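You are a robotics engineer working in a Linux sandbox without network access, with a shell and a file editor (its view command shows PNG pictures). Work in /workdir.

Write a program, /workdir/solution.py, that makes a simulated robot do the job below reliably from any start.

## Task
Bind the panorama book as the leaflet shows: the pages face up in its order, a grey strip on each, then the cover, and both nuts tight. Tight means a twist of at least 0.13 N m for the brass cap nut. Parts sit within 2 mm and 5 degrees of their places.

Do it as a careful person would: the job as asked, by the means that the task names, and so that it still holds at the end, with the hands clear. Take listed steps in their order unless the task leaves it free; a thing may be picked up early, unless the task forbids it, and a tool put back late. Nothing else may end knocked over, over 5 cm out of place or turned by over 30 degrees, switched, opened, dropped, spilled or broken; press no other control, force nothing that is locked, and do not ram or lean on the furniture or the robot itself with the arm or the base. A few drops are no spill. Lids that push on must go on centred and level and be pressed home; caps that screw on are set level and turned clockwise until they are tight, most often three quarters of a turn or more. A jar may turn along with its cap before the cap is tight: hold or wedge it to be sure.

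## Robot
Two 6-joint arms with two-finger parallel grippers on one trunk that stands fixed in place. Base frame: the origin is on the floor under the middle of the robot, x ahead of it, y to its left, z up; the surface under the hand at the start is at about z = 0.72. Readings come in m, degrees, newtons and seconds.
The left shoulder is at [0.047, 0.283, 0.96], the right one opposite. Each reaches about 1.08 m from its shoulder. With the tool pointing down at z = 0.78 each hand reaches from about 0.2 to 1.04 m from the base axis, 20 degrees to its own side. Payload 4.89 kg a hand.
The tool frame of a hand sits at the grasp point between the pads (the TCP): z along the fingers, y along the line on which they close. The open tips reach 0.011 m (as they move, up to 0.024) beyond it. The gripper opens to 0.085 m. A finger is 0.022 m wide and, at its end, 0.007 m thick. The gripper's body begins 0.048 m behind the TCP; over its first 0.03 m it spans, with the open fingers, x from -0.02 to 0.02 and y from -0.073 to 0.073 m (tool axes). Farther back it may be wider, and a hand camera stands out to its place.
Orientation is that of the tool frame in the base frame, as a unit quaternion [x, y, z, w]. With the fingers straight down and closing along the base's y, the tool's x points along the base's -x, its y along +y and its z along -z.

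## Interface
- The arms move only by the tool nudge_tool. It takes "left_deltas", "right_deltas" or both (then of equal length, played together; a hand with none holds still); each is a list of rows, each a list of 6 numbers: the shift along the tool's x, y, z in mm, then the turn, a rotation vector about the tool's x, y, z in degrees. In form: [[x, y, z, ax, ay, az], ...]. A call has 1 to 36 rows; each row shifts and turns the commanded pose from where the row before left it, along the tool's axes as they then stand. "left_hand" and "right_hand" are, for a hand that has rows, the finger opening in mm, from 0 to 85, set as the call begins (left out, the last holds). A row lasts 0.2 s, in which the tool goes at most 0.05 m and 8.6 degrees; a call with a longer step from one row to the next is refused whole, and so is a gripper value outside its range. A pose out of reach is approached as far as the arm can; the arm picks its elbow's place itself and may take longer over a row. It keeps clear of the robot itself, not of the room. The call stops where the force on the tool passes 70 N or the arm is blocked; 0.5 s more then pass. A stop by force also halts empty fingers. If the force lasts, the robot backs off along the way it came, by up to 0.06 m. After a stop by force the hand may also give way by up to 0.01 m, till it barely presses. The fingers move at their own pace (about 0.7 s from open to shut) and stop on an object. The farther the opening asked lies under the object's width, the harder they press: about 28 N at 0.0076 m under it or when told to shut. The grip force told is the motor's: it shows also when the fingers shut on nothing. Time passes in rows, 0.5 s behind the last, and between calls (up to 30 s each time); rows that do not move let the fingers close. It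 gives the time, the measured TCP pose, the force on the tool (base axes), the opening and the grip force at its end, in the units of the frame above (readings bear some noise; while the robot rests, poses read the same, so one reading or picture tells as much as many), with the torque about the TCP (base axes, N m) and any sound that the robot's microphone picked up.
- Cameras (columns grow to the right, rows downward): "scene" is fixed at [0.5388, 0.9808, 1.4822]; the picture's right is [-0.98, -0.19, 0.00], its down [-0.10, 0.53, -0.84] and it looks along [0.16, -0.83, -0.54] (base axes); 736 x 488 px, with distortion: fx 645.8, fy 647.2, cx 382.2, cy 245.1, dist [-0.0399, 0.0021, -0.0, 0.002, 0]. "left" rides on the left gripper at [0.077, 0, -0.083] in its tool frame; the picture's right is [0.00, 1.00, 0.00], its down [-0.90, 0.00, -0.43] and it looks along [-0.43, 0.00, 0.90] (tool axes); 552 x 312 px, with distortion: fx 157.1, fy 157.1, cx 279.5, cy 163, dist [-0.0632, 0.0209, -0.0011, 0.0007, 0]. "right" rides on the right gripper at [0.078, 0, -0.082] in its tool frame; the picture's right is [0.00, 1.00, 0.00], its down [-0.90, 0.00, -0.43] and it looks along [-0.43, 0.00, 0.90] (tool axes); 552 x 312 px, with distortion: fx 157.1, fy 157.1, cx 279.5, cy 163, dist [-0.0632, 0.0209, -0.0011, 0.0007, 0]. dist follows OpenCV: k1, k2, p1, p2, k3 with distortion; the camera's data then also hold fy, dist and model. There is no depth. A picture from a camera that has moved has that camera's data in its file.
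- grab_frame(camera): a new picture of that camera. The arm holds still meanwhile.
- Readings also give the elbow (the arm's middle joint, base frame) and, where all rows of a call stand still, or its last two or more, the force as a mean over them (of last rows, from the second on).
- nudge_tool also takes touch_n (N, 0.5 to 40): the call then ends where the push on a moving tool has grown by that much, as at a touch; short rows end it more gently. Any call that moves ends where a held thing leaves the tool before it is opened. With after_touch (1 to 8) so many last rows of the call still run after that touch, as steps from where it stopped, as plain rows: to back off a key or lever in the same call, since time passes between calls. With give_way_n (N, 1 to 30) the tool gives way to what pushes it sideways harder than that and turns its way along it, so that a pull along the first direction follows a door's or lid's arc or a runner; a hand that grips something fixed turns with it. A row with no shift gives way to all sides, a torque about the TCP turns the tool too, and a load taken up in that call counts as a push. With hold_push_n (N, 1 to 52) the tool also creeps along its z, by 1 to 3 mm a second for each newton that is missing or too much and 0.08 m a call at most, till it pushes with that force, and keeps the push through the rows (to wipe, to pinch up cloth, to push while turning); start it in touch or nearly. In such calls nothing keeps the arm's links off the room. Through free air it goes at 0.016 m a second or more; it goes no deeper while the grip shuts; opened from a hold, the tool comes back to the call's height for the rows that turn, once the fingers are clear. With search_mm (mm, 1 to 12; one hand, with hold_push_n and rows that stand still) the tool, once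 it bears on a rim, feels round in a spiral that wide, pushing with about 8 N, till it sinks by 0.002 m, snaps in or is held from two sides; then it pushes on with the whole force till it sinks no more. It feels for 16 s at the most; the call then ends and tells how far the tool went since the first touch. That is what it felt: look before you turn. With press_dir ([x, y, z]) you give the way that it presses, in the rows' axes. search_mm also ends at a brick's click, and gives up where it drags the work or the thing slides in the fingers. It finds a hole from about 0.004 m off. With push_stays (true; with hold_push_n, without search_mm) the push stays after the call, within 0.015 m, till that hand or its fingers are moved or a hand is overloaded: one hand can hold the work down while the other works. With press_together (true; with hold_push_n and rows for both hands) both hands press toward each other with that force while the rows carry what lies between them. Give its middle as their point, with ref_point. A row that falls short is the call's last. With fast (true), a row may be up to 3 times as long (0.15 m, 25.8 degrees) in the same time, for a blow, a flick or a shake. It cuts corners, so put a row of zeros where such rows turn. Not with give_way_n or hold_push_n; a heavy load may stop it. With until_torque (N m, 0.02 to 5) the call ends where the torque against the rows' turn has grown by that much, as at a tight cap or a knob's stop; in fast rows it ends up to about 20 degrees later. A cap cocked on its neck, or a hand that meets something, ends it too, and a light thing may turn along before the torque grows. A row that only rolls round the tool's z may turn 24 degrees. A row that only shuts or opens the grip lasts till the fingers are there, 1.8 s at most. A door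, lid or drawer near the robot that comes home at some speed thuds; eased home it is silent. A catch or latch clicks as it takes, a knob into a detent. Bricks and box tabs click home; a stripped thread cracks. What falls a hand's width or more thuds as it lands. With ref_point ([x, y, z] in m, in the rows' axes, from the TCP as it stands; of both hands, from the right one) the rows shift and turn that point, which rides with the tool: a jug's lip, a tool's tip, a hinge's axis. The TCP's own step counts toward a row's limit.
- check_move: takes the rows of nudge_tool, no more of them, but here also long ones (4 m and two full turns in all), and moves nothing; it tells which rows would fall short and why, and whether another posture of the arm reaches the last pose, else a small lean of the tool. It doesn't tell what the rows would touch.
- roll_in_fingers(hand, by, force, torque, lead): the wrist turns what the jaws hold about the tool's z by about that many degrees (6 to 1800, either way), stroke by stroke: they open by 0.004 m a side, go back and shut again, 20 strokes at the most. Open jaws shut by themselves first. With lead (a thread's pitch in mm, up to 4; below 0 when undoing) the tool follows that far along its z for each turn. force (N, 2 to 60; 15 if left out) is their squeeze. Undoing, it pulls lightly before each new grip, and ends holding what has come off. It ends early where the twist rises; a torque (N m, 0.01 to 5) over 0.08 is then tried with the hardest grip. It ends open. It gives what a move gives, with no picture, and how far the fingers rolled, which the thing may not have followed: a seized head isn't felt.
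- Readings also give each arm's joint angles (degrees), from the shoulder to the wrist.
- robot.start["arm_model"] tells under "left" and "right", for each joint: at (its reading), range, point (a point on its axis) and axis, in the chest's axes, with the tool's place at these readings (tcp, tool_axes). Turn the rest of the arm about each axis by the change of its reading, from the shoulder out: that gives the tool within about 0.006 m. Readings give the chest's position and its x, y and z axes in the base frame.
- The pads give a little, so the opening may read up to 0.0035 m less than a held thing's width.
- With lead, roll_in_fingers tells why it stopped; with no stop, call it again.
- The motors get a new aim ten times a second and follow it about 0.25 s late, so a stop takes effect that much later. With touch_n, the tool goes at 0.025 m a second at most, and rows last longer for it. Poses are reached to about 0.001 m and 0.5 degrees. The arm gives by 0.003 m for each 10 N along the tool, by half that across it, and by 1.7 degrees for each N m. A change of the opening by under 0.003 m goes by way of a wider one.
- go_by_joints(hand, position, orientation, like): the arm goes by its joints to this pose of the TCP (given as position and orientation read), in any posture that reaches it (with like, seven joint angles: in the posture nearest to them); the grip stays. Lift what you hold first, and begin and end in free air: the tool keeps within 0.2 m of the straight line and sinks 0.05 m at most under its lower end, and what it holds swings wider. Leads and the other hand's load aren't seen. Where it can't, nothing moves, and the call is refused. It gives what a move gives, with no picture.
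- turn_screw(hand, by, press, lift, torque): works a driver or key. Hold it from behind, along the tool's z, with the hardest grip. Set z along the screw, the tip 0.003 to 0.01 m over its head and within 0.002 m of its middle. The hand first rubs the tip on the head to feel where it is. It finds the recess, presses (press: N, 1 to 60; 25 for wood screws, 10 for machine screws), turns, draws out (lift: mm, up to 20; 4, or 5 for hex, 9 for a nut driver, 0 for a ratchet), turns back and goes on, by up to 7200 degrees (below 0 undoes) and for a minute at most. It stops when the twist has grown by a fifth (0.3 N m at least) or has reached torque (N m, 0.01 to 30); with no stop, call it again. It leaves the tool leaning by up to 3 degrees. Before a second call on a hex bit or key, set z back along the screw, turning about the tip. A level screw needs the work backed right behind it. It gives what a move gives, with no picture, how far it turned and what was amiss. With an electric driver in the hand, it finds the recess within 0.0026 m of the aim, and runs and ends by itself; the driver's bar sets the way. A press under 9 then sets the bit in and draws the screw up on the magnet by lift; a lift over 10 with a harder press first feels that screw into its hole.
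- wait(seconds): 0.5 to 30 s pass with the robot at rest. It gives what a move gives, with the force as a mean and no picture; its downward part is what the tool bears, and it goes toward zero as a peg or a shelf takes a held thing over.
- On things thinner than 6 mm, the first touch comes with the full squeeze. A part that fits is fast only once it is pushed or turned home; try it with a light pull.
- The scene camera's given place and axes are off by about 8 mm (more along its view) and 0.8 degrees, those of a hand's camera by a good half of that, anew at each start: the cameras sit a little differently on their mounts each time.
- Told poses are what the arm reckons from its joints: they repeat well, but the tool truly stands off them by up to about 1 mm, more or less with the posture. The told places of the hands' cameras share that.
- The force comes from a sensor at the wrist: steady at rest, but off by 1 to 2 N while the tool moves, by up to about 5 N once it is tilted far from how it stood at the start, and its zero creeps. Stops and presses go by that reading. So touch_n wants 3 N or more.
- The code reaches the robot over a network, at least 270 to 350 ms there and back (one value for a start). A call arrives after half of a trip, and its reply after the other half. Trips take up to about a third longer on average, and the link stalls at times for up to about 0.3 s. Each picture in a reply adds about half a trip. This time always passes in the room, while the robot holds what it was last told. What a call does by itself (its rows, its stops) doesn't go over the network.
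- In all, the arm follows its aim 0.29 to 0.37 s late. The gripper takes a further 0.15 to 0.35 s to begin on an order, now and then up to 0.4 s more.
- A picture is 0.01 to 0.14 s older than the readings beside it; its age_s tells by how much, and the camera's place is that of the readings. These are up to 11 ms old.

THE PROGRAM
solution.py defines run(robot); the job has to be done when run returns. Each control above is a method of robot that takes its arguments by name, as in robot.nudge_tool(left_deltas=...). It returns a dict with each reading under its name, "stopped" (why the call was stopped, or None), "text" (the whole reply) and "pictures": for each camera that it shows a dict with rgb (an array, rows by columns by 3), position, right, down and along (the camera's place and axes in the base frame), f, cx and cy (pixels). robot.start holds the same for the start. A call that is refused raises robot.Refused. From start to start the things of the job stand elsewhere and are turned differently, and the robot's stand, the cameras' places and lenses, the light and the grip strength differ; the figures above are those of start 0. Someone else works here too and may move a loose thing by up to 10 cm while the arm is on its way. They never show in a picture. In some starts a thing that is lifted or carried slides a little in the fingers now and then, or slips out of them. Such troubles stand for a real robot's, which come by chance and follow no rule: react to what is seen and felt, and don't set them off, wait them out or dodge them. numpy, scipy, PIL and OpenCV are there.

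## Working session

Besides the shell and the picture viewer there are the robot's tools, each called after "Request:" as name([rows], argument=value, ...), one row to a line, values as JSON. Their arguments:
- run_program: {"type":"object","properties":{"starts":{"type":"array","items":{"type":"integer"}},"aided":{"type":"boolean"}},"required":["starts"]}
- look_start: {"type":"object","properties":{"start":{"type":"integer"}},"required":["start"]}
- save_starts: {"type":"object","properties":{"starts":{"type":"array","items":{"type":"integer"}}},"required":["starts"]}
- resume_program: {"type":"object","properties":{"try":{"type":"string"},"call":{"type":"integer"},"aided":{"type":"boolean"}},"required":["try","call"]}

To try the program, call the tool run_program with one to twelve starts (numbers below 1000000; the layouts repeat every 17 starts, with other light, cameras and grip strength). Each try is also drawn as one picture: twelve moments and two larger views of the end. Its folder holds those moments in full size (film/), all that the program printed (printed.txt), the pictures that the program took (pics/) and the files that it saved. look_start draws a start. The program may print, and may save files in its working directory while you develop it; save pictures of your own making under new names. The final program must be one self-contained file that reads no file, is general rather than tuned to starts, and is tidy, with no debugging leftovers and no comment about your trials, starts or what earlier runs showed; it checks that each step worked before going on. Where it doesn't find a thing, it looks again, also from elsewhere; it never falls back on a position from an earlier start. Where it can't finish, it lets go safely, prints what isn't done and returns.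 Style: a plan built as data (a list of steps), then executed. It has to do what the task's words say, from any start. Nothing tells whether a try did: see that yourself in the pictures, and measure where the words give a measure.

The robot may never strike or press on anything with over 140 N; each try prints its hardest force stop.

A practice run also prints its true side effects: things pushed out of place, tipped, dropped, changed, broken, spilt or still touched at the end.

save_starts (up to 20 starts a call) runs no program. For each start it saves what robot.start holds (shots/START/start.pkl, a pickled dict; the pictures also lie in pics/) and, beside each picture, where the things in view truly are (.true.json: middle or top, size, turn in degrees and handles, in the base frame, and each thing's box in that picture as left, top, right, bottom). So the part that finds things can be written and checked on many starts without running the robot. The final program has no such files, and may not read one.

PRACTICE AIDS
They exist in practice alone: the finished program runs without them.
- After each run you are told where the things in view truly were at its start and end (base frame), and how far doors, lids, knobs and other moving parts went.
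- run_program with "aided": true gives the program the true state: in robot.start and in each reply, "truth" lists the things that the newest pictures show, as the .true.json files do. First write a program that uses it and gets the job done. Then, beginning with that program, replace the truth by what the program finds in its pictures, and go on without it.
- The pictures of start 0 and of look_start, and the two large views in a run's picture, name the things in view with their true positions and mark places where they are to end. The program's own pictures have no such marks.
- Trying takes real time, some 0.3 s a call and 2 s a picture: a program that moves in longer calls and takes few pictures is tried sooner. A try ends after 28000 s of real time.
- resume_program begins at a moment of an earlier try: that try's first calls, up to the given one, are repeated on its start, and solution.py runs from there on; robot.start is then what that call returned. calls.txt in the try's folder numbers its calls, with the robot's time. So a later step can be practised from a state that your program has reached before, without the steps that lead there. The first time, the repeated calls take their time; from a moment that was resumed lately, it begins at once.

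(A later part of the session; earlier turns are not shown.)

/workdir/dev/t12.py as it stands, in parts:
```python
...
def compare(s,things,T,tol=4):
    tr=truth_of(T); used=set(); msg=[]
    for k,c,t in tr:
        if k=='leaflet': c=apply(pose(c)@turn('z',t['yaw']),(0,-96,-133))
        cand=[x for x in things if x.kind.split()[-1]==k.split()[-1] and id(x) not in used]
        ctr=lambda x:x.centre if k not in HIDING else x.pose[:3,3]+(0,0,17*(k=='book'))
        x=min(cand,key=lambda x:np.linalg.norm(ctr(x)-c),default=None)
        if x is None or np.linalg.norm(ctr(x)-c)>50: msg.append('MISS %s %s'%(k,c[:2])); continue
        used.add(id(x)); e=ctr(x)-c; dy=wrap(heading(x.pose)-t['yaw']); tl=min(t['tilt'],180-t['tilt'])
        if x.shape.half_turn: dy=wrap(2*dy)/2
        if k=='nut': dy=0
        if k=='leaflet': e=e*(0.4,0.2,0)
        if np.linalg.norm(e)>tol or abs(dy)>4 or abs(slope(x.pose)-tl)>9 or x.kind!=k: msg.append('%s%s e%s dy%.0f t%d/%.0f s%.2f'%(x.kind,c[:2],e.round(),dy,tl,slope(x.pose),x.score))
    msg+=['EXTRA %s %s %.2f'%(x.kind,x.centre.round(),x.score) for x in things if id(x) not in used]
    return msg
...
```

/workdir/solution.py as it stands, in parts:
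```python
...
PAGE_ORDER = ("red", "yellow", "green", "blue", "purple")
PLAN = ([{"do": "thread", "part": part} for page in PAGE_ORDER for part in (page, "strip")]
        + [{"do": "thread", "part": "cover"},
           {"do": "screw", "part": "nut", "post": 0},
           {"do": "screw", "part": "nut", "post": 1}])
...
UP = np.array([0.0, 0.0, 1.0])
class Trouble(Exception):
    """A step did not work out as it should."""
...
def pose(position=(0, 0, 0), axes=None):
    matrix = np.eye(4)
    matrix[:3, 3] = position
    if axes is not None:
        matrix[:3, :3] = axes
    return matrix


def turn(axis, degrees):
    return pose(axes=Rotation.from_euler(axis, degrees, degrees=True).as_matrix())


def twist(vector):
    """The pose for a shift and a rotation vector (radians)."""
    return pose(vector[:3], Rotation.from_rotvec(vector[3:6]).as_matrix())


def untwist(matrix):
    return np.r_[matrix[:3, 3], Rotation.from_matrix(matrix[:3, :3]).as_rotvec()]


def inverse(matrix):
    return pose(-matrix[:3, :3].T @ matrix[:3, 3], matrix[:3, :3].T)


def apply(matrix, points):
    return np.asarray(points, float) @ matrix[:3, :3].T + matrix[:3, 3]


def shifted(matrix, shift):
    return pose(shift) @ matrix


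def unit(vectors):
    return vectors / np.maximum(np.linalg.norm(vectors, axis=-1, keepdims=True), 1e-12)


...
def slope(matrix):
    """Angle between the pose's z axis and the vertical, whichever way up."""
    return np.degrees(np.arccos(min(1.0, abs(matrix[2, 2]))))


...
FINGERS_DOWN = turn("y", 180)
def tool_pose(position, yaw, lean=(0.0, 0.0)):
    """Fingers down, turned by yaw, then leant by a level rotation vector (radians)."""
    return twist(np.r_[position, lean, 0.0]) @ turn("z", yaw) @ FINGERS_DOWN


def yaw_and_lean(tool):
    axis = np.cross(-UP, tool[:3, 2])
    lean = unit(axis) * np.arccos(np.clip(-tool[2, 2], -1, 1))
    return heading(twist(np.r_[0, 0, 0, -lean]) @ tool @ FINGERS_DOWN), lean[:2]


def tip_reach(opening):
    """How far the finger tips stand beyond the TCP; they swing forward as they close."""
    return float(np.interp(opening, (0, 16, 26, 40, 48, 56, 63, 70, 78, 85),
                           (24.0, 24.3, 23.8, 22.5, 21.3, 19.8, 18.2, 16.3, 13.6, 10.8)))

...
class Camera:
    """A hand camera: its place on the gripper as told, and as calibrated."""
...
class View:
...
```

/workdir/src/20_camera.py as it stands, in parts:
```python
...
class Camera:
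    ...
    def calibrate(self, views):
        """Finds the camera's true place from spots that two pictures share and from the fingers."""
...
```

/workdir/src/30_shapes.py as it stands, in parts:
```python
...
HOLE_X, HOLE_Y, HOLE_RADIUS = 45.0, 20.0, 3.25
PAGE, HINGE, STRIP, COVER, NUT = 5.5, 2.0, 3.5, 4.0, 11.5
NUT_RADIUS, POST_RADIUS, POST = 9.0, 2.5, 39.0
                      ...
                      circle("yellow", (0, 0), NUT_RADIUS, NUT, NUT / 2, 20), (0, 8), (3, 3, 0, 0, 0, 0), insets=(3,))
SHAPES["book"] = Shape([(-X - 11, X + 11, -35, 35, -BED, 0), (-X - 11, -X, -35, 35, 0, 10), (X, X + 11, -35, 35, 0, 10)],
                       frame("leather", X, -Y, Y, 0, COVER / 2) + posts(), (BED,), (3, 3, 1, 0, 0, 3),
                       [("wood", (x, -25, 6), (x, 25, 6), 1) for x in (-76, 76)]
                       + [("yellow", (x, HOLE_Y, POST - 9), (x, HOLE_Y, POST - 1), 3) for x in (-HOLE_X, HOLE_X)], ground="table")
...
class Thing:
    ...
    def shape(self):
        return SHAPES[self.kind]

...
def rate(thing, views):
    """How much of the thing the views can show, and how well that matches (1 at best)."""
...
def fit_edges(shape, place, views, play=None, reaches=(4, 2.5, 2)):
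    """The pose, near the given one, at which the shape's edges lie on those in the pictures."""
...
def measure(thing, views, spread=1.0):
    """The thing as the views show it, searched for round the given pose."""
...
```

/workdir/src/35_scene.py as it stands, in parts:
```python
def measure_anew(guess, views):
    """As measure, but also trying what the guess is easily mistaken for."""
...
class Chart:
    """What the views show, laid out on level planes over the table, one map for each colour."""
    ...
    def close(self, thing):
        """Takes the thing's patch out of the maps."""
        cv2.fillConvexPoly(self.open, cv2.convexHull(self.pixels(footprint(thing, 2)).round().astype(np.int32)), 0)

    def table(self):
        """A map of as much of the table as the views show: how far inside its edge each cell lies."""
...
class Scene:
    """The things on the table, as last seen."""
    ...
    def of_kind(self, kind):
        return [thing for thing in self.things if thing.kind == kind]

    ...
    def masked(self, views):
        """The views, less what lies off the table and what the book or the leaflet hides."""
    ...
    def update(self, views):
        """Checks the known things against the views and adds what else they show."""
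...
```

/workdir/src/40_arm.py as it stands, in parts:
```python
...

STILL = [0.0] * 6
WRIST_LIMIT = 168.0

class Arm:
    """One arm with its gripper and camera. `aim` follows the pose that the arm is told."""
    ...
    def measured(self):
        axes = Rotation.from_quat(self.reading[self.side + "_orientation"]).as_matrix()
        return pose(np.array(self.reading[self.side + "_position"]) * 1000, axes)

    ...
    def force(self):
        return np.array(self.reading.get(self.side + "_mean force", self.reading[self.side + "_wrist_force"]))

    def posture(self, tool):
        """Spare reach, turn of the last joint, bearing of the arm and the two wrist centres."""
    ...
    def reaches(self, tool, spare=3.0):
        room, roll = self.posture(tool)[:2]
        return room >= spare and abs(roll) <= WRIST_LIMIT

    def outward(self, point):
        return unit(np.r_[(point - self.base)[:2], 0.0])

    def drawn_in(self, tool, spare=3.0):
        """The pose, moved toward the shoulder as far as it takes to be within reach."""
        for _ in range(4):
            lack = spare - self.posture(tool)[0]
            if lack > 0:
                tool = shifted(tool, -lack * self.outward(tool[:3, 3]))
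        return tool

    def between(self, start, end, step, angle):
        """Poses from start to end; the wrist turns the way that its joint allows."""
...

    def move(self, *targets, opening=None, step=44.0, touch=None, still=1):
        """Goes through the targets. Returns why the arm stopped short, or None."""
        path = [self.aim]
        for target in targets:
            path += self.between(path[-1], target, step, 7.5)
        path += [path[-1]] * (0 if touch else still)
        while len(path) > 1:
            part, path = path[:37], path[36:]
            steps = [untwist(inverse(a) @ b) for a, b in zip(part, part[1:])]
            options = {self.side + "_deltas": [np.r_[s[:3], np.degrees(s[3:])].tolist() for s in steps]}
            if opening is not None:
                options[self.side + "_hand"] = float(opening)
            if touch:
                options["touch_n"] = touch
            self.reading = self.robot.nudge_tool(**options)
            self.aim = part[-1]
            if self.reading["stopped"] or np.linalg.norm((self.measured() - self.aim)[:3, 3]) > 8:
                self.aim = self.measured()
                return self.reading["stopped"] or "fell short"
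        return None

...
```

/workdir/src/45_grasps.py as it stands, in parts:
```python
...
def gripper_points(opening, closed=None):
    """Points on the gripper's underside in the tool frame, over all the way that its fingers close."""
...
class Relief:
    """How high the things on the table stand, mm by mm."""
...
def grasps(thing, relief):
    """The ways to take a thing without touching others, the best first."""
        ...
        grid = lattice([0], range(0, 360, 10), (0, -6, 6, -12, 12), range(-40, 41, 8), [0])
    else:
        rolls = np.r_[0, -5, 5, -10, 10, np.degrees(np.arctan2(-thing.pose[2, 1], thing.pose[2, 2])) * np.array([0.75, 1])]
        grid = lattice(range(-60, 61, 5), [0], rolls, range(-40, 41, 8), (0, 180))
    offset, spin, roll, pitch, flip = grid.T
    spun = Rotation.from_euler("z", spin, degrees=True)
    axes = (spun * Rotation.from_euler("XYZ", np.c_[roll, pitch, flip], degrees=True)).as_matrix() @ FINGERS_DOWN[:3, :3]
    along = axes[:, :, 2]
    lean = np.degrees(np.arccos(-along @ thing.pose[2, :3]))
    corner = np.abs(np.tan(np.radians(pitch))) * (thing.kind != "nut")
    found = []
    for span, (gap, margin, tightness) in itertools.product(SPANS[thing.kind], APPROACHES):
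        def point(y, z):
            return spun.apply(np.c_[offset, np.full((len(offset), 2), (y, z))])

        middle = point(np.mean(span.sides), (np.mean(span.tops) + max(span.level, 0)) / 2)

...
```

```bash
cd /workdir; python3 - <<'EOF'
import re
p='src/40_arm.py'; s=open(p).read()
a=s.index('    def move(self')
s=s[:a]+'''    def path(self, *targets, step=44.0):
        poses = [self.aim]
        for target in targets:
            poses += self.between(poses[-1], target, step, 7.5)
        return poses

    def follow(self, path, opening=None, **options):
        """Goes along the poses. Returns why the arm stopped short, or None."""
        if opening is not None:
            options[self.side + "_hand"] = float(np.clip(opening, 0, 85))
        while len(path) > 1:
            part, path = path[:37], path[36:]
            steps = [untwist(inverse(a) @ b) for a, b in zip(part, part[1:])]
            options[self.side + "_deltas"] = [np.r_[s[:3], np.degrees(s[3:])].tolist() for s in steps]
            self.reading = self.robot.nudge_tool(**options)
            self.aim = part[-1]
            if self.reading["stopped"] or np.linalg.norm((self.measured() - self.aim)[:3, 3]) > 8:
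                self.aim = self.measured()
                return self.reading["stopped"] or "fell short"
        return None

    def move(self, *targets, opening=None, step=44.0):
        path = self.path(*targets, step=step)
        reason = self.follow(path + path[-1:], opening)
        if reason:
            raise Trouble(f"the {self.side} arm stopped: {reason}")

    def feel(self, target, slow=8.0, force=3.5):
        """Goes to the target, the last mm slowly. Tells whether it touched something on the way."""
        way = (target - self.aim)[:3, 3]
        near = shifted(target, -unit(way) * min(slow, np.linalg.norm(way)))
        return self.follow(self.path(near, step=4.0) + self.between(near, target, 1.0, 2.0), touch_n=force) is not None

    def grip(self, opening):
        self.move(opening=opening)

    def look(self):
        picture = self.robot.grab_frame(camera=self.side)["pictures"][self.side]
        view = View(picture, self.camera, self.opening, self.measured()[:3, 3])
        self.aim = view.tool
        return view
'''
s=s.replace('STILL = [0.0] * 6\n','')
open(p,'w').write(s)
p='src/45_grasps.py'; s=open(p).read()
s=s.replace("np.arccos(-along @ thing.pose[2, :3])","np.arccos(np.clip(-along @ thing.pose[2, :3], -1, 1))")
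open(p,'w').write(s)
p='src/30_shapes.py'; s=open(p).read()
s=s.replace("(X, X + 11, -35, 35, 0, 10)],\n","(X, X + 11, -35, 35, 0, 10)]\n                       + [(x - 2.5, x + 2.5, HOLE_Y - 2.5, HOLE_Y + 2.5, 0, POST) for x in (-HOLE_X, HOLE_X)],\n")
open(p,'w').write(s)
EOF
sed -i "s/x.pose\[:3,3\]+(0,0,17\*(k=='book'))/x.pose[:3,3]+(0,0,17*(k=='book'))/" dev/t12.py
cat > src/50_job.py <<'EOF'

# --------------------------------------------------------------------------------------- job

PARK = {"left": tool_pose((500, 600, 1020), 0), "right": tool_pose((500, -600, 1020), 0)}
# Where each camera looks down from to survey the table: x, y, yaw and outward lean.
SURVEY = {"right": ((600, -430, 0, 0), (740, -430, 0, 0), (840, -430, 0, 15), (830, -170, 0, 18),
                    (730, -170, 0, 0), (600, -170, 0, 0), (720, -290, 90, 0), (760, -160, -90, 0)),
          "left": ((600, 280, 0, 0), (740, 280, 0, 0), (840, 280, 0, 15), (810, 50, 0, 22),
                   (720, 50, 0, 0), (600, 50, 0, 0), (720, 40, 90, 0), (760, 220, -90, 0))}
SURVEY_HEIGHT = 975.0
WIDE = 85.0
SQUEEZE = 5.5
RISE = {"strip": STRIP, "cover": COVER, **dict.fromkeys(PAGE_ORDER, HINGE)}


def fmt(matrix):  # DEV
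    return "(%.1f %.1f %.1f | %.2f %.2f %.2f)" % (*matrix[:3, 3], *np.degrees(untwist(matrix)[3:]))  # DEV


class Job:
    def __init__(self, robot):
        self.robot = robot
        self.arms = [Arm(robot, side) for side in ("right", "left")]
        self.scene, self.books, self.stack, self.level = None, {}, [], 0.0

    # ---- moving about

    def relief(self, without=None):
        things = self.scene.things + list(self.scene.fixed.values()) + self.stack if self.scene else []
        return Relief([thing for thing in things if thing is not without])

    def travel(self, arm, target, opening=None, load=None):
        """Takes the hand to the target, no higher over the things than it has to go."""
        for other in self.arms:
            if other is not arm and np.linalg.norm((other.aim - PARK[other.side])[:3, 3]) > 20:
                self.park(other)
        points = np.vstack([gripper_points(width) for width in (arm.opening, opening or arm.opening)]
                           + ([apply(load.pose, load.shape.points * (1, 1, 0))] if load else []))
        relief = self.relief()
        for back, rise in itertools.product((0, 40, 120), range(0, 160, 10)):
            height = min(arm.aim[2, 3], target[2, 3]) + rise
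            first, second = (arm.drawn_in(shifted(end, (-back, 0, max(height - end[2, 3], 0)))) for end in (arm.aim, target))
            room = relief.room([first] + arm.between(first, second, 6.0, 3.0), points, 4)
            if room.min() > 12 or (room.min() > 2 and room.min() > min(room[0], room[-1]) - 1 and not rise + back and len(room) < 8):
                break
        arm.move(first, second, target, opening=opening, step=30.0 if load else 44.0)

    def park(self, arm):
        arm.move(arm.drawn_in(shifted(arm.aim, (-20, 0, max(0, 900 - arm.aim[2, 3]))), 10), PARK[arm.side])

    def viewpoints(self, arm, centre, yaw, offsets=((52, -55, 78), (52, 55, 78))):
        """Poses round a place from which the hand's camera sees it well."""
        relief = self.relief()
        for lean, turned in itertools.product(np.radians(range(0, 46, 5)), (0, 180)):
            frame = twist(np.r_[centre, lean * np.cross(arm.outward(centre), UP)]) @ turn("z", yaw + turned)
            tools = [frame @ pose(offset) @ FINGERS_DOWN for offset in offsets]
            rooms = relief.room(tools, gripper_points(WIDE), 4)
            tools = [shifted(tool, UP * max(0, 14 - room)) for tool, room in zip(tools, rooms)]
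            if rooms.min() > -60 and all(arm.reaches(tool, 6) for tool in tools):
                return sorted(tools, key=lambda tool: np.linalg.norm((tool - arm.aim)[:3, 3]))
        return []

    def look_from(self, arm, tools):
        views = []
        for tool in tools:
            self.travel(arm, tool, WIDE)
            views.append(arm.look())
        return views

    # ---- seeing

    def sweep(self, arm):
        tools = []
        for x, y, yaw, lean in SURVEY[arm.side]:
            place = np.array([x, y, SURVEY_HEIGHT])
            tool = tool_pose((0, 0, 0), yaw, np.radians(lean) * np.cross(arm.outward(place), UP)[:2])
            tools.append(arm.drawn_in(shifted(tool, place - (tool @ arm.camera.told)[:3, 3]), 8))
        return self.look_from(arm, tools)

    def survey(self):
        views = []
        for arm in self.arms:
            self.robot.tag = "survey"  # DEV
            own = self.sweep(arm)
            arm.camera.calibrate(own)
            views += own
        self.robot.tag = ""  # DEV
        self.scene = Scene(views)
        if "book" not in self.scene.fixed:
            raise Trouble("the book is not to be seen")
        self.scene.update(views)
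        for arm in self.arms[::-1]:
            self.measure_book(arm)

    def measure_book(self, arm):
        """Measures the book from the places in which this arm will work on it."""
        book = self.scene.fixed["book"]
        tools = [book.pose @ turn("z", flip) @ pose((0, y, POST + 26)) @ FINGERS_DOWN for flip in (0, 180) for y in (-35, 35)]
        tools = [arm.drawn_in(tool, 6) for tool in tools]
        if max(np.linalg.norm((tool - book.pose)[:2, 3]) for tool in tools) < 80:
            views = self.look_from(arm, tools)
            self.scene.fixed["book"] = measure(book, views, 0.5)
            self.books[arm.side] = self.scene.fixed["book"].pose
            print("book", arm.side, fmt(self.books[arm.side]), *[fmt(inverse(self.books[arm.side]) @ fit_edges(book.shape, self.books[arm.side], views[k:k + 2])) for k in (0, 2)])  # DEV

    def in_hand(self, arm, load):
        """Looks at what the fingers hold and returns it with its pose in the tool frame."""
        view = arm.look()
        seen = measure(Thing(load.kind, view.tool @ load.pose), [view], 0.6)
        print("  in hand %.2f" % seen.score, fmt(inverse(view.tool @ load.pose) @ seen.pose), "y %.2f yaw %.2f" % (apply(inverse(view.tool), seen.centre)[1], np.degrees((inverse(view.tool) @ seen.pose)[1, 0])))  # DEV
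        if seen.score < 0.4:
            raise Trouble(f"the {load.kind} part is not in the fingers")
        return Thing(load.kind, inverse(view.tool) @ seen.pose, seen.score)

    # ---- picking

    def seats(self, arm, kind, height):
        """The poses in which a part fits on the posts, with its underside this far over the back cover."""
        book = self.books[arm.side]
        if kind == "strip":
            return [book @ pose((0, HOLE_Y, height)) @ turn("z", flip) for flip in (0, 180)]
        return [book @ pose((0, 0, height))]

    def way_in(self, arm, kind, hold, width, relief):
        """For a part held like this: its pose over the posts, and how far it can be lowered from there."""
        ways = []
        for seat in self.seats(arm, kind, POST + 3) if arm.side in self.books else ():
            tool = seat @ inverse(hold)
            drop = min(relief.room(tool, gripper_points(width + 8, width), 2) - 0.7, POST + 3 - self.level - 0.7)
            if drop > 8 and arm.reaches(tool, 6) and arm.reaches(shifted(tool, -UP * drop), 6):
                ways.append((-arm.posture(tool)[0], len(ways), seat, drop))
        return min(ways)[2:] if ways else None

    def choose(self, things, arms):
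        """The best arm and grasp for any of these things."""
        relief, best = self.relief(), []
        for thing in things:
            options = grasps(thing, self.relief(thing))
            for arm in arms:
                for grasp in options:
                    if arm.reaches(grasp.tool, 6) and (thing.kind == "nut" or self.way_in(arm, thing.kind, grasp.hold, grasp.width, relief)):
                        best.append((grasp.cost - 0.002 * arm.posture(grasp.tool)[0], len(best), arm, grasp))
                        break
        if not best:
            raise Trouble("no way to take the part")
        return min(best)[2:]

    def pick(self, kind):
        arm, grasp = self.choose(self.scene.of_kind(kind), self.arms)
        centre = grasp.thing.centre
        views = self.look_from(arm, self.viewpoints(arm, centre, yaw_and_lean(grasp.tool)[0]))
        self.scene.update(views)
        thing = min(self.scene.of_kind(kind), key=lambda thing: np.linalg.norm(thing.centre - centre))
        seen = measure_anew(thing, self.scene.masked(views))
        thing.pose, thing.score = seen.pose, seen.score
        arm, grasp = self.choose([thing], [arm])
        print("pick", kind, arm.side, fmt(thing.pose), "%.2f" % thing.score, "cost %.1f bite %.1f w %.0f" % (grasp.cost, grasp.bite, grasp.width), grasp.lands, fmt(inverse(grasp.hold) @ FINGERS_DOWN))  # DEV
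        self.travel(arm, grasp.tool @ pose((0, 0, -30)), grasp.opening)
        views.append(arm.look())
        seen = measure(thing, self.scene.masked(views), 0)
        tool = seen.pose @ inverse(grasp.hold)
        print("  last look", fmt(inverse(thing.pose) @ seen.pose), np.round(rate(seen, views[-1:]), 2))  # DEV
        growth = tip_reach(grasp.width) - tip_reach(grasp.opening)
        arm.move(tool @ pose((0, 0, -20)))
        touched = arm.feel(tool @ pose((0, 0, growth + 2.5 if grasp.lands else 0)), slow=10)
        print("  feel", touched, fmt(inverse(tool) @ arm.measured()), arm.force.round(1), "growth %.1f" % growth)  # DEV
        if touched:
            tool = arm.measured() @ pose((0, 0, -growth - 0.1))
            arm.move(tool @ pose((0, 0, -2)))
            print("  back", fmt(inverse(tool) @ arm.measured()), arm.force.round(1))  # DEV
            arm.aim = arm.measured()
        arm.move(tool)
        arm.grip(grasp.width - SQUEEZE)
        print("  grip %.1f" % arm.opening, arm.reading[arm.side + "_grip_force"], fmt(inverse(tool) @ arm.measured()), arm.force.round(1))  # DEV
        load = Thing(kind, inverse(arm.measured()) @ seen.pose)
        self.scene.things.remove(thing)
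        arm.move(arm.drawn_in(shifted(arm.aim, UP * 25)), step=6.0)
        print("  lifted %.1f" % arm.opening, arm.reading[arm.side + "_grip_force"])  # DEV
        return arm, self.in_hand(arm, load), grasp.width

    # ---- binding

    def thread(self, part):
        arm, load, width = self.pick(part)
        hover, drop = self.way_in(arm, part, load.pose, width, self.relief())
        self.travel(arm, shifted(hover, UP * 8) @ inverse(load.pose), load=load)
        for _ in range(3):
            load = self.in_hand(arm, load)
            arm.move(hover @ inverse(load.pose))
            arm.look()
            print("  hover", fmt(inverse(hover) @ arm.aim @ load.pose))  # DEV
            touched = arm.feel(shifted(hover, -UP * drop) @ inverse(load.pose), slow=drop + 1)
            load = self.in_hand(arm, load)
            reached = inverse(hover) @ arm.aim @ load.pose
            print("  down %.1f" % drop, touched, fmt(reached), arm.force.round(1))  # DEV
            if reached[2, 3] < -6 and slope(reached) < 3:
                break
            arm.move(shifted(arm.aim, UP * (8 - reached[2, 3])))
        arm.grip(width + 8)
        arm.move(arm.drawn_in(shifted(arm.aim, UP * (drop + 15))))
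        arm.grip(WIDE)
        bound = Thing(part, shifted(hover, UP * (self.level - POST - 3)))
        seen = measure(bound, [arm.look()], 0.5)
        print("  bound %.2f" % seen.score, fmt(inverse(bound.pose) @ seen.pose))  # DEV
        self.stack.append(bound)
        self.scene.bound.append(part)
        self.level += RISE[part]

    def screw(self, part, post):
        raise Trouble("not yet")


def run(robot):
    job = Job(robot)
    job.survey()
    for step in PLAN:
        checkpoint(job, step)  # DEV
        getattr(job, step["do"])(**{name: value for name, value in step.items() if name != "do"})
EOF
cat > dev/rec.py <<'EOF'

# ---- DEV ----
import pickle as _pk, time as _tm, sys as _sys, traceback as _tb
np.set_printoptions(precision=2,suppress=True,linewidth=200)
class Rec:
    def __init__(s,r):
        s._r=r; s.start=r.start; s.Refused=r.Refused; s.log=[('start',{},s._strip(r.start),'')]; s.tag=''; s.truth={}; s._note(r.start)
    def _note(s,r):
        for t in r.get('truth') or []: s.truth[(t['name'],tuple(t['centre']))]=t
    def _strip(s,r):
        r=dict(r); r['pictures']={c:{k:v for k,v in p.items() if k!='rgb'} for c,p in (r.get('pictures') or {}).items()}; return r
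    def __getattr__(s,n):
        f=getattr(s._r,n)
        def g(**k):
            r=f(**k); s._note(r); s.log.append((n,k,s._strip(r),s.tag)); return r
        return g
_CK={}
def checkpoint(job,step):
    sc=job.scene; n=len(job.robot.log)-1
    _CK[n]=_pk.dumps(dict(step=step,index=next((i for i,p in enumerate(PLAN) if p is step),None),
        arms={a.side:({k:v for k,v in vars(a).items() if k not in('robot','camera','reading')},{k:v for k,v in vars(a.camera).items() if k!='rays'}) for a in job.arms},
        job={k:v for k,v in vars(job).items() if k not in('robot','arms','scene','stack')}, stack=[(t.kind,t.pose,t.score) for t in job.stack],
        things=[(t.kind,t.pose,t.score) for t in sc.things],fixed={k:(t.kind,t.pose,t.score) for k,t in sc.fixed.items()},bound=list(sc.bound),origin=sc.overview.origin,table=sc.table.astype(np.uint8) if sc.table.max()<255 else np.minimum(sc.table,255).astype(np.uint8)))
    print('== step',step)
def restore(robot,ck):
    job=Job.__new__(Job); job.robot=robot; vars(job).update(ck['job']); job.arms=[]
    for side,(av,cv) in ck['arms'].items():
        a=Arm.__new__(Arm); vars(a).update(av); a.robot=robot; a.reading=robot.start
        a.camera=Camera(dict(position=(0,0,0),right=(1,0,0),down=(0,1,0),along=(0,0,1),f=cv['focal'][0],fy=cv['focal'][1],cx=cv['centre'][0],cy=cv['centre'][1],dist=cv['dist'],rgb=np.zeros(cv['shape'])),np.eye(4)); vars(a.camera).update(cv); job.arms.append(a)
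    job.stack=[Thing(*t) for t in ck['stack']]; sc=job.scene=Scene.__new__(Scene); sc.things=[Thing(*t) for t in ck['things']]; sc.fixed={k:Thing(*t) for k,t in ck['fixed'].items()}; sc.bound=ck['bound']
    sc.overview=Chart.__new__(Chart); sc.overview.origin=ck['origin']; sc.table=ck['table'].astype(np.float32)
    return job
_run=run
def run(robot):
    rec=Rec(robot); out=_sys.stdout; f=open('out.txt','w'); t0=_tm.time(); c0=_tm.process_time()
    class W:
        def write(s,t): f.write(t if t=='\n' or t==' ' or not s.nl else '[%d] '%(len(rec.log)-1)+t); s.nl=t.endswith('\n')
        def flush(s): pass
        nl=True
    _sys.stdout=W()
    try: _run(rec)
    except Exception: f.write(_tb.format_exc())
    finally:
        _sys.stdout=out; f.close(); _pk.dump(rec.log,open('rec.pkl','wb')); _pk.dump(_CK,open('ck.pkl','wb'))
        print(open('out.txt').read()[-150:],'real %.0f cpu %.0f'%(_tm.time()-t0,_tm.process_time()-c0))
EOF
cat src/*.py dev/rec.py > solution.py; python3 -c "import solution"
```

```text
(no output)
```

Request:
run_program(starts=[2])

```text
start 2: the program ran to its end; ended at 664 s after 340 calls; force stops 0; side effects: none; picture: runs/009_start2/film.png
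truly, at the start (base frame, m): red album page middle [0.877, 0.312, 0.74], turned 2.0 degrees; spacer strip middle [0.694, 0.055, 0.739], turned -3.0 degrees; yellow album page middle [0.677, -0.109, 0.742], turned -23.0 degrees; spacer strip middle [0.691, 0.008, 0.739], turned -3.0 degrees; green album page middle [0.661, 0.27, 0.74], turned -96.0 degrees; spacer strip middle [0.907, 0.163, 0.722], turned 94.0 degrees; blue album page middle [0.884, -0.307, 0.74], turned 76.0 degrees; spacer strip middle [0.685, -0.084, 0.739], turned -8.0 degrees; purple album page middle [0.748, 0.261, 0.74], turned -96.0 degrees; spacer strip middle [0.917, -0.016, 0.722], turned 76.0 degrees; front album cover middle [0.697, -0.283, 0.735], turned 176.0 degrees; brass cap nut middle [0.861, 0.132, 0.726], turned -73.0 degrees; brass cap nut middle [0.935, 0.108, 0.726], turned 54.0 degrees; cover rest middle [0.771, -0.287, 0.728], turned -108.0 degrees; page rest middle [0.748, 0.261, 0.728], turned -96.0 degrees; strip rest middle [0.688, -0.039, 0.728], turned -3.0 degrees
truly, at the end (base frame, m): red album page middle [0.84, 0.0, 0.744], turned -90.0 degrees; yellow album page middle [0.84, 0.0, 0.749], turned -90.0 degrees; green album page middle [0.84, 0.0, 0.754], turned -90.0 degrees; blue album page middle [0.84, -0.001, 0.763], turned -90.0 degrees; spacer strip middle [0.849, -0.004, 0.759], turned -90.0 degrees; purple album page middle [0.84, 0.0, 0.769], turned -90.0 degrees; spacer strip middle [0.861, 0.0, 0.77], turned 90.0 degrees; front album cover middle [0.84, -0.001, 0.773], turned -90.0 degrees; brass cap nut middle [0.861, 0.132, 0.726], turned -73.0 degrees; brass cap nut middle [0.935, 0.108, 0.726], turned 54.0 degrees; back album cover middle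 [0.84, 0.0, 0.757], turned -90.0 degrees; strip rest middle [0.688, -0.039, 0.728], turned -3.0 degrees; album leaflet middle [1.12, -0.035, 0.853], turned -92.0 degrees; page rest middle [0.748, 0.261, 0.728], turned -96.0 degrees; cover rest middle [0.771, -0.287, 0.728], turned -108.0 degrees; yellow felt pen middle [0.8, 0.626, 0.795], turned -90.0 degrees
^^^^^^^^^^^^^^^^^^^^^^^^^^^^^^^^^^^^^^^^^^^^^^^^^^
  File "solution.py", line 1236, in screw
    raise Trouble("not yet")
<run_path>.Trouble: not yet
 real 684 cpu 35
```

```bash
cd /workdir; cat runs/009_start2/out.txt | cut -c1-200; wc -l solution.py
```

```text
[42] book left (839.7 -0.4 740.9 | -0.00 -0.00 -90.10) (-0.3 0.1 0.3 | 0.00 0.00 -0.13) (0.3 -0.1 0.2 | 0.00 0.00 0.19)
[51] book right (840.6 0.2 740.8 | -0.00 -0.00 -90.15) (-0.4 -0.2 0.5 | 0.00 0.00 -0.03) (0.2 0.2 0.1 | 0.00 0.00 0.09)
[51] == step {'do': 'thread', 'part': 'red'}
[56] pick red left (876.7 311.9 737.1 | 1.34 13.40 1.63) 0.95 cost 0.1 bite 3.5 w 56 False (-0.0 0.0 18.3 | 0.00 -0.00 -0.00)
[58]   last look (0.0 -0.1 -0.1 | 0.10 -0.00 -0.01) [1.   0.92]
[60]   feel False (-0.7 0.0 -0.3 | -0.08 0.15 0.11) [-0.1 -1.5 -1.6] growth 2.4
[62]   grip 56.0 19.4 (-0.6 0.1 -0.4 | 0.09 0.15 -0.33) [ 0.  -1.3 -1.2]
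[63]   lifted 56.0 18.5
[64]   in hand 0.88 (0.6 0.0 -0.1 | 0.04 -0.03 0.09) y 0.01 yaw -0.25
[66]   in hand 0.91 (0.0 0.0 0.1 | -0.07 -0.02 -0.01) y 0.02 yaw -0.25
[68]   hover (-0.8 -0.2 -0.1 | 0.03 0.30 -0.39)
[71]   in hand 0.86 (-0.1 -0.0 0.2 | -0.25 0.12 0.03) y -0.01 yaw -0.22
[71]   down 40.2 False (-0.8 -0.4 -40.5 | -0.21 0.40 0.13) [ 0.2 -0.1  0.2]
[75]   bound 0.88 (-0.7 -0.6 0.4 | 0.20 0.03 0.17)
[75] == step {'do': 'thread', 'part': 'strip'}
[79] pick strip left (693.1 54.8 736.9 | 0.06 -0.08 176.60) 0.90 cost 0.0 bite 5.0 w 16 False (-0.0 0.0 22.8 | 0.00 -0.00 -0.00)
[81]   last look (-0.0 -0.1 -0.0 | 0.46 -0.01 0.00) [1.   0.91]
[83]   feel False (0.8 -0.1 -0.5 | -0.16 0.18 -0.31) [-0.4  0.   0.1] growth 0.5
[85]   grip 16.0 18.4 (0.8 -0.1 -0.4 | -0.16 0.18 -0.31) [-0.2 -0.1  0. ]
[86]   lifted 16.0 18.8
[87]   in hand 0.85 (-0.6 -0.2 -0.0 | -0.28 -0.06 0.14) y -0.07 yaw -0.17
[89]   in hand 0.86 (0.0 -0.1 -0.6 | -0.26 -0.44 -0.05) y -0.12 yaw -0.21
[91]   hover (-0.2 0.7 0.1 | -0.01 -0.16 0.15)
[93]   in hand 0.86 (-0.1 0.1 0.5 | 0.62 0.39 0.06) y -0.01 yaw -0.15
[93]   down 34.5 False (-0.6 0.8 -34.8 | 0.60 0.22 0.21) [0.  0.  0.8]
[97]   bound 0.78 (-1.9 -0.6 13.2 | -1.00 9.90 0.50)
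[97] == step {'do': 'thread', 'part': 'yellow'}
[102] pick yellow right (678.1 -108.5 739.4 | 3.90 0.18 -23.28) 0.95 cost 0.0 bite 3.5 w 56 False (-0.0 -0.0 18.3 | 0.00 -0.00 0.00)
[104]   last look (-0.1 -0.0 0.1 | -0.07 -0.07 -0.05) [1.   0.95]
[106]   feel False (-0.3 -1.1 -0.1 | -0.06 0.24 -0.13) [0.2 0.1 0.6] growth 2.4
[108]   grip 56.0 19.1 (-0.2 -0.7 -0.9 | -0.19 0.15 -0.24) [-0.1  0.5  1.8]
[109]   lifted 56.0 19.7
[110]   in hand 0.97 (-0.0 -0.7 1.4 | 0.46 0.31 0.34) y -0.09 yaw 0.10
[112]   in hand 0.96 (0.1 -0.0 -0.1 | -0.33 -0.20 -0.11) y -0.08 yaw -0.01
[114]   hover (0.5 -0.3 0.2 | -0.09 0.03 0.16)
[116]   in hand 0.91 (-0.6 0.3 -1.2 | 3.14 -0.64 -0.11) y 0.04 yaw -0.14
[116]   down 33.6 False (-1.0 0.0 -34.8 | 3.05 -0.60 0.06) [0.7 0.  0.4]
[118]   in hand 0.95 (0.9 0.0 -0.5 | -0.70 0.10 0.07) y 0.13 yaw -0.06
[120]   hover (-0.1 0.2 0.1 | 0.09 -0.06 -0.38)
[122]   in hand 0.85 (-0.8 -0.0 0.8 | -0.49 -0.55 -0.12) y 0.08 yaw -0.20
[122]   down 33.6 False (-0.8 -1.0 -32.7 | -0.39 -0.59 0.01) [ 0.4 -0.4  0.6]
[126]   bound 0.86 (-1.0 -1.2 2.9 | -2.07 0.71 0.14)
[126] == step {'do': 'thread', 'part': 'strip'}
[131] pick strip left (690.1 7.9 737.0 | -0.18 -1.30 176.55) 0.90 cost 0.0 bite 5.0 w 16 False (-0.0 0.0 22.8 | 0.00 -0.00 -0.00)
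[133]   last look (-0.4 -0.0 0.1 | 0.63 -0.07 0.01) [1.   0.91]
[135]   feel False (1.0 -0.1 0.4 | 0.47 -0.04 -0.23) [-0.2 -0.1  0.6] growth 0.5
[137]   grip 16.0 18.3 (1.1 -0.1 0.3 | 0.47 -0.04 -0.23) [-0.1  0.1  0.4]
[138]   lifted 16.0 18.1
[139]   in hand 0.85 (-0.4 -0.7 0.2 | -7.90 0.09 0.10) y -0.22 yaw -0.14
[141]   in hand 0.90 (0.1 0.5 -0.9 | 6.71 -0.44 -0.04) y -0.04 yaw -0.14
[143]   hover (-0.1 0.3 -0.7 | -0.02 0.07 0.10)
[145]   in hand 0.87 (-0.5 -0.6 5.8 | 1.89 4.69 0.38) y -0.60 yaw 0.25
[145]   down 25.9 False (-1.0 -0.3 -20.6 | 1.89 4.77 0.48) [-0.3  0.2  0.6]
[147]   in hand 0.83 (0.8 0.4 -5.5 | 1.08 -4.43 -0.22) y -0.10 yaw -0.10
[149]   hover (-0.0 -0.2 -0.5 | 0.14 -0.08 -0.29)
[151]   in hand 0.86 (-0.2 -0.1 1.6 | -2.14 1.28 0.17) y -0.21 yaw 0.09
[151]   down 25.9 False (0.1 -0.8 -24.5 | -1.99 1.18 0.38) [0.1 0.  0.1]
[155]   bound 0.81 (-1.3 -1.1 9.5 | -1.46 8.30 0.30)
[155] == step {'do': 'thread', 'part': 'green'}
[159] pick green left (660.3 269.8 736.7 | 0.56 -0.67 -95.66) 0.97 cost 0.0 bite 3.5 w 56 False (-0.0 0.0 18.3 | 0.00 -0.00 0.00)
[161]   last look (0.1 0.0 0.1 | -0.08 0.01 0.02) [1.   0.95]
[163]   feel False (0.6 0.5 -0.0 | -0.03 0.14 0.19) [-0.1  0.2  0.4] growth 2.4
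[165]   grip 56.0 18.1 (0.6 0.5 0.1 | -0.03 0.14 0.19) [-0.   0.2  0.4]
[166]   lifted 56.0 18.8
[167]   in hand 0.94 (-0.3 0.5 0.2 | -0.25 0.08 -0.07) y -0.01 yaw 0.12
[169]   in hand 0.92 (-0.0 0.0 0.0 | -0.08 -0.01 0.01) y 0.01 yaw 0.14
[171]   hover (-0.3 0.2 -0.5 | 0.12 -0.16 0.05)
[173]   in hand 0.86 (-0.1 0.0 0.1 | 0.24 0.00 0.01) y 0.01 yaw 0.15
[173]   down 28.4 False (-0.2 -0.0 -28.7 | 0.36 -0.17 0.07) [0.6 0.  0. ]
[177]   bound 0.89 (-0.2 0.2 0.4 | 0.06 -0.10 -0.08)
[177] == step {'do': 'thread', 'part': 'strip'}
[182] pick strip right (685.0 -85.0 736.9 | 0.08 1.80 171.72) 0.66 cost 0.0 bite 5.0 w 16 False (0.0 -0.0 22.8 | 0.00 -0.00 0.00)
[184]   last look (0.0 -0.1 -0.0 | 1.30 -0.10 0.02) [1.   0.67]
[186]   feel False (-0.1 0.4 -0.5 | 0.41 -0.24 -0.23) [ 1.  -0.1 -0.4] growth 0.5
[188]   grip 16.0 22.1 (-0.1 0.4 -0.5 | 0.41 -0.24 -0.23) [ 0.7 -0.2 -0.1]
[189]   lifted 16.0 22.0
[190]   in hand 0.71 (-0.1 0.0 -3.0 | -1.37 3.38 -0.16) y -0.14 yaw -0.40
[192]   in hand 0.71 (0.2 -0.1 2.9 | -3.97 -3.64 -0.02) y -0.09 yaw -0.24
[194]   hover (-1.0 1.4 -0.4 | -0.15 -0.08 -0.04)
[196]   in hand 0.66 (0.5 0.1 -1.1 | 2.22 -0.76 0.14) y -0.19 yaw -0.05
[196]   down 26.3 True (-0.7 2.3 -5.2 | 2.45 -0.73 0.09) [ 1.4 -0.3  1.1]
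[198]   in hand 0.69 (-0.2 0.2 0.1 | 2.88 -0.16 0.00) y -0.07 yaw -0.04
[200]   hover (0.3 -1.2 0.5 | 0.30 0.25 0.11)
[202]   in hand 0.75 (-0.8 0.2 3.3 | -2.79 2.24 -0.08) y 0.18 yaw -0.17
[202]   down 26.3 True (-0.3 0.8 -18.3 | -2.92 2.28 -0.44) [ 2.6 -0.1 -0.4]
[204]   in hand 0.69 (-0.1 -0.3 -1.3 | -3.40 -1.09 -0.04) y -0.05 yaw -0.12
[206]   hover (-0.5 1.4 1.2 | -1.20 0.03 0.21)
[208]   in hand 0.68 (1.0 0.2 -0.7 | 3.77 0.24 -0.00) y 0.01 yaw -0.15
[208]   down 26.3 True (-3.0 7.8 -3.9 | 2.55 0.22 0.19) [ 1.1 -0.4  0.8]
[213]   bound 0.19 (0.4 0.4 3.8 | -4.85 3.25 0.00)
[213] == step {'do': 'thread', 'part': 'blue'}
[217] pick blue right (884.5 -306.2 737.3 | -0.05 0.03 75.72) 0.97 cost 0.0 bite 3.5 w 56 False (0.0 0.0 18.3 | 0.00 -0.00 -0.00)
[219]   last look (-0.0 -0.1 -0.0 | 0.05 -0.03 0.01) [1.   0.96]
[221]   feel False (0.5 -0.1 0.2 | -0.31 -0.14 0.02) [ 0.6 -0.3  0.5] growth 2.4
[223]   grip 56.0 18.9 (0.5 -0.1 0.1 | -0.31 -0.14 0.02) [0.7 0.  0.4]
[224]   lifted 56.0 18.6
[225]   in hand 0.95 (-0.6 -0.0 -0.1 | -0.01 -0.06 -0.01) y 0.03 yaw 0.01
[227]   in hand 0.96 (0.0 0.0 0.0 | 0.01 0.06 -0.01) y 0.05 yaw 0.00
[229]   hover (-0.2 0.4 -0.2 | 0.04 -0.24 -0.14)
[231]   in hand 0.89 (-0.2 0.0 0.2 | 0.47 -0.05 -0.00) y 0.03 yaw 0.00
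[231]   down 23.1 True (-0.3 0.2 -21.4 | 0.32 0.05 0.40) [1.1 0.5 1.5]
[235]   bound 0.95 (-0.4 0.1 4.3 | 7.58 -0.01 0.27)
[235] == step {'do': 'thread', 'part': 'strip'}
[240] pick strip left (906.6 162.9 720.3 | 1.83 2.00 93.83) 0.87 cost 0.1 bite 3.3 w 16 True (-0.0 0.7 24.2 | -1.82 -0.00 0.00)
[242]   last look (0.0 0.0 -0.0 | -0.23 0.12 0.01) [1.   0.88]
[244]   feel True (-0.7 -0.6 0.2 | 0.13 -0.07 -0.27) [-0.3  0.5  0.9] growth 0.5
[245]   back (0.2 0.2 -1.3 | 0.00 0.00 0.00) [-0.1  0.3  0. ]
[247]   grip 16.0 18.8 (0.1 0.2 -0.5 | -0.08 0.08 0.57) [ 0.1  0.1 -0. ]
[248]   lifted 16.0 18.8
[249]   in hand 0.85 (0.3 -0.5 -0.3 | -1.65 -0.21 -0.00) y -0.02 yaw 0.29
[251]   in hand 0.87 (-0.1 -0.0 -0.4 | -0.37 -0.55 -0.08) y -0.02 yaw 0.21
[253]   hover (-0.3 -0.1 -0.7 | -0.54 0.03 -0.23)
[255]   in hand 0.86 (0.0 0.2 2.2 | 0.98 1.99 -0.23) y 0.16 yaw -0.01
[255]   down 20.5 False (-0.0 0.1 -16.3 | 1.22 1.70 0.03) [0.1 0.4 3.3]
[259]   bound 0.89 (-0.4 1.2 10.9 | -0.23 5.95 0.52)
[259] == step {'do': 'thread', 'part': 'purple'}
[263] pick purple left (747.9 261.1 737.0 | 0.31 -0.39 -95.66) 0.97 cost 0.0 bite 3.5 w 56 False (-0.0 -0.0 18.3 | -0.00 -0.00 0.00)
[265]   last look (-0.1 -0.1 -0.0 | -0.04 -0.08 -0.00) [1.   0.95]
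[267]   feel False (-0.6 1.2 0.2 | -0.09 0.13 0.26) [-0.2  0.4  0.1] growth 2.4
[269]   grip 56.0 18.6 (0.2 0.7 -0.1 | -0.09 0.13 0.26) [0.  0.4 0.3]
[270]   lifted 56.0 19.0
[271]   in hand 0.94 (0.0 0.7 0.1 | -0.26 0.10 -0.19) y -0.01 yaw 0.07
[273]   in hand 0.92 (-0.0 -0.0 0.2 | -0.14 0.11 0.03) y -0.01 yaw 0.10
[275]   hover (0.3 -0.1 0.2 | 0.17 0.17 0.20)
[277]   in hand 0.92 (-0.1 -0.0 0.1 | 0.03 0.04 0.02) y -0.03 yaw 0.12
[277]   down 17.6 True (0.3 0.0 -15.4 | 0.05 -0.21 -0.14) [-0.4 -0.1  1.4]
[281]   bound 0.93 (-0.0 -0.3 3.6 | 6.56 0.06 -0.27)
[281] == step {'do': 'thread', 'part': 'strip'}
[286] pick strip right (917.5 -15.8 720.0 | 0.92 0.95 75.80) 0.61 cost 0.5 bite 2.8 w 16 True (-13.3 0.5 25.5 | -1.21 -8.00 0.08)
[288]   last look (0.1 -0.0 0.0 | 0.10 -0.00 -0.03) [1.   0.71]
[290]   feel True (1.1 -0.1 -0.0 | 0.43 -0.05 0.07) [0.8 0.9 1.1] growth 0.5
[291]   back (-0.1 0.0 -1.7 | 0.00 0.00 0.00) [0.4 0.5 0.2]
[293]   grip 16.0 18.3 (-0.2 0.1 0.0 | 0.00 0.00 0.00) [0.6 0.6 0.6]
[294]   lifted 16.0 18.5
[295]   in hand 0.73 (-0.9 0.0 0.8 | 0.32 0.11 0.07) y 0.17 yaw 0.21
[297]   in hand 0.72 (-0.4 0.1 0.3 | 1.45 -0.13 -0.07) y 0.25 yaw 0.13
[299]   hover (0.0 0.2 0.2 | 0.02 -0.16 -0.03)
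[301]   in hand 0.73 (-1.0 0.5 1.5 | 7.68 0.62 -0.09) y 0.39 yaw 0.12
[301]   down 12.6 True (-0.7 0.1 -8.4 | 7.72 0.47 -0.08) [1.  0.8 1.1]
[303]   in hand 0.71 (0.7 -0.5 -0.9 | -7.18 -0.11 -0.06) y 0.28 yaw 0.05
[305]   hover (0.3 -0.5 0.2 | 0.07 0.15 -0.13)
[307]   in hand 0.69 (0.1 0.1 0.2 | 3.45 -0.07 0.04) y 0.29 yaw 0.09
[307]   down 12.6 True (0.1 -0.0 -8.9 | 3.52 0.08 -0.10) [0.7 0.6 0.1]
[309]   in hand 0.72 (0.0 -0.1 -0.4 | -0.82 -0.12 -0.02) y 0.26 yaw 0.05
[311]   hover (0.0 -0.3 1.0 | 0.00 -0.16 0.38)
[313]   in hand 0.74 (0.4 0.0 -0.2 | 0.52 -0.18 0.01) y 0.26 yaw 0.04
[313]   down 12.6 True (0.2 -0.3 -9.0 | 0.34 0.12 -0.11) [1.4 1.  1.6]
[317]   bound 0.67 (-0.3 -0.1 8.4 | -4.70 2.00 -0.07)
[317] == step {'do': 'thread', 'part': 'cover'}
[321] pick cover right (698.1 -283.0 732.5 | 3.00 10.31 175.63) 1.20 cost 0.1 bite 3.0 w 56 True (-0.0 0.0 20.8 | 0.00 -0.00 180.00)
[323]   last look (0.1 0.2 0.2 | 0.01 0.17 -0.02) [1.  1.2]
[325]   feel True (0.2 -0.1 3.6 | 0.05 0.17 0.08) [ 0.7 -0.4  0.5] growth 2.4
[326]   back (-0.2 -0.4 -1.6 | 0.00 0.00 0.00) [ 0.1 -0.4 -0.1]
[328]   grip 56.0 18.0 (0.4 0.5 -1.2 | 0.00 0.00 0.00) [ 0.6 -1.   0.3]
[329]   lifted 56.0 18.3
[330]   in hand 1.22 (-0.2 -0.5 0.4 | -1.20 -0.56 -0.38) y 0.02 yaw 0.30
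[332]   in hand 1.28 (0.2 0.0 -0.1 | -0.03 0.21 0.00) y -0.01 yaw 0.30
[334]   hover (-0.1 -0.2 0.5 | 0.11 0.20 0.03)
[336]   in hand 1.28 (0.2 -0.0 0.1 | 0.04 -0.02 -0.06) y 0.00 yaw 0.36
[336]   down 13.7 True (0.1 -0.1 -11.0 | -0.07 -0.35 0.03) [ 1.1 -0.4  1.8]
[340]   bound 1.21 (0.1 0.1 3.3 | 1.58 0.25 -0.01)
[340] == step {'do': 'screw', 'part': 'nut', 'post': 0}
Traceback (most recent call last):
  File "solution.py", line 1285, in run
    try: _run(rec)
         ~~~~^^^^^
  File "solution.py", line 1244, in run
    getattr(job, step["do"])(**{name: value for name, value in step.items() if name != "do"})
    ~~~~~~~~~~~~~~~~~~~~~~~~^^^^^^^^^^^^^^^^^^^^^^^^^^^^^^^^^^^^^^^^^^^^^^^^^^^^^^^^^^^^^^^^^
  File "solution.py", line 1236, in screw
    raise Trouble("not yet")
<run_path>.Trouble: not yet
1289 solution.py
```

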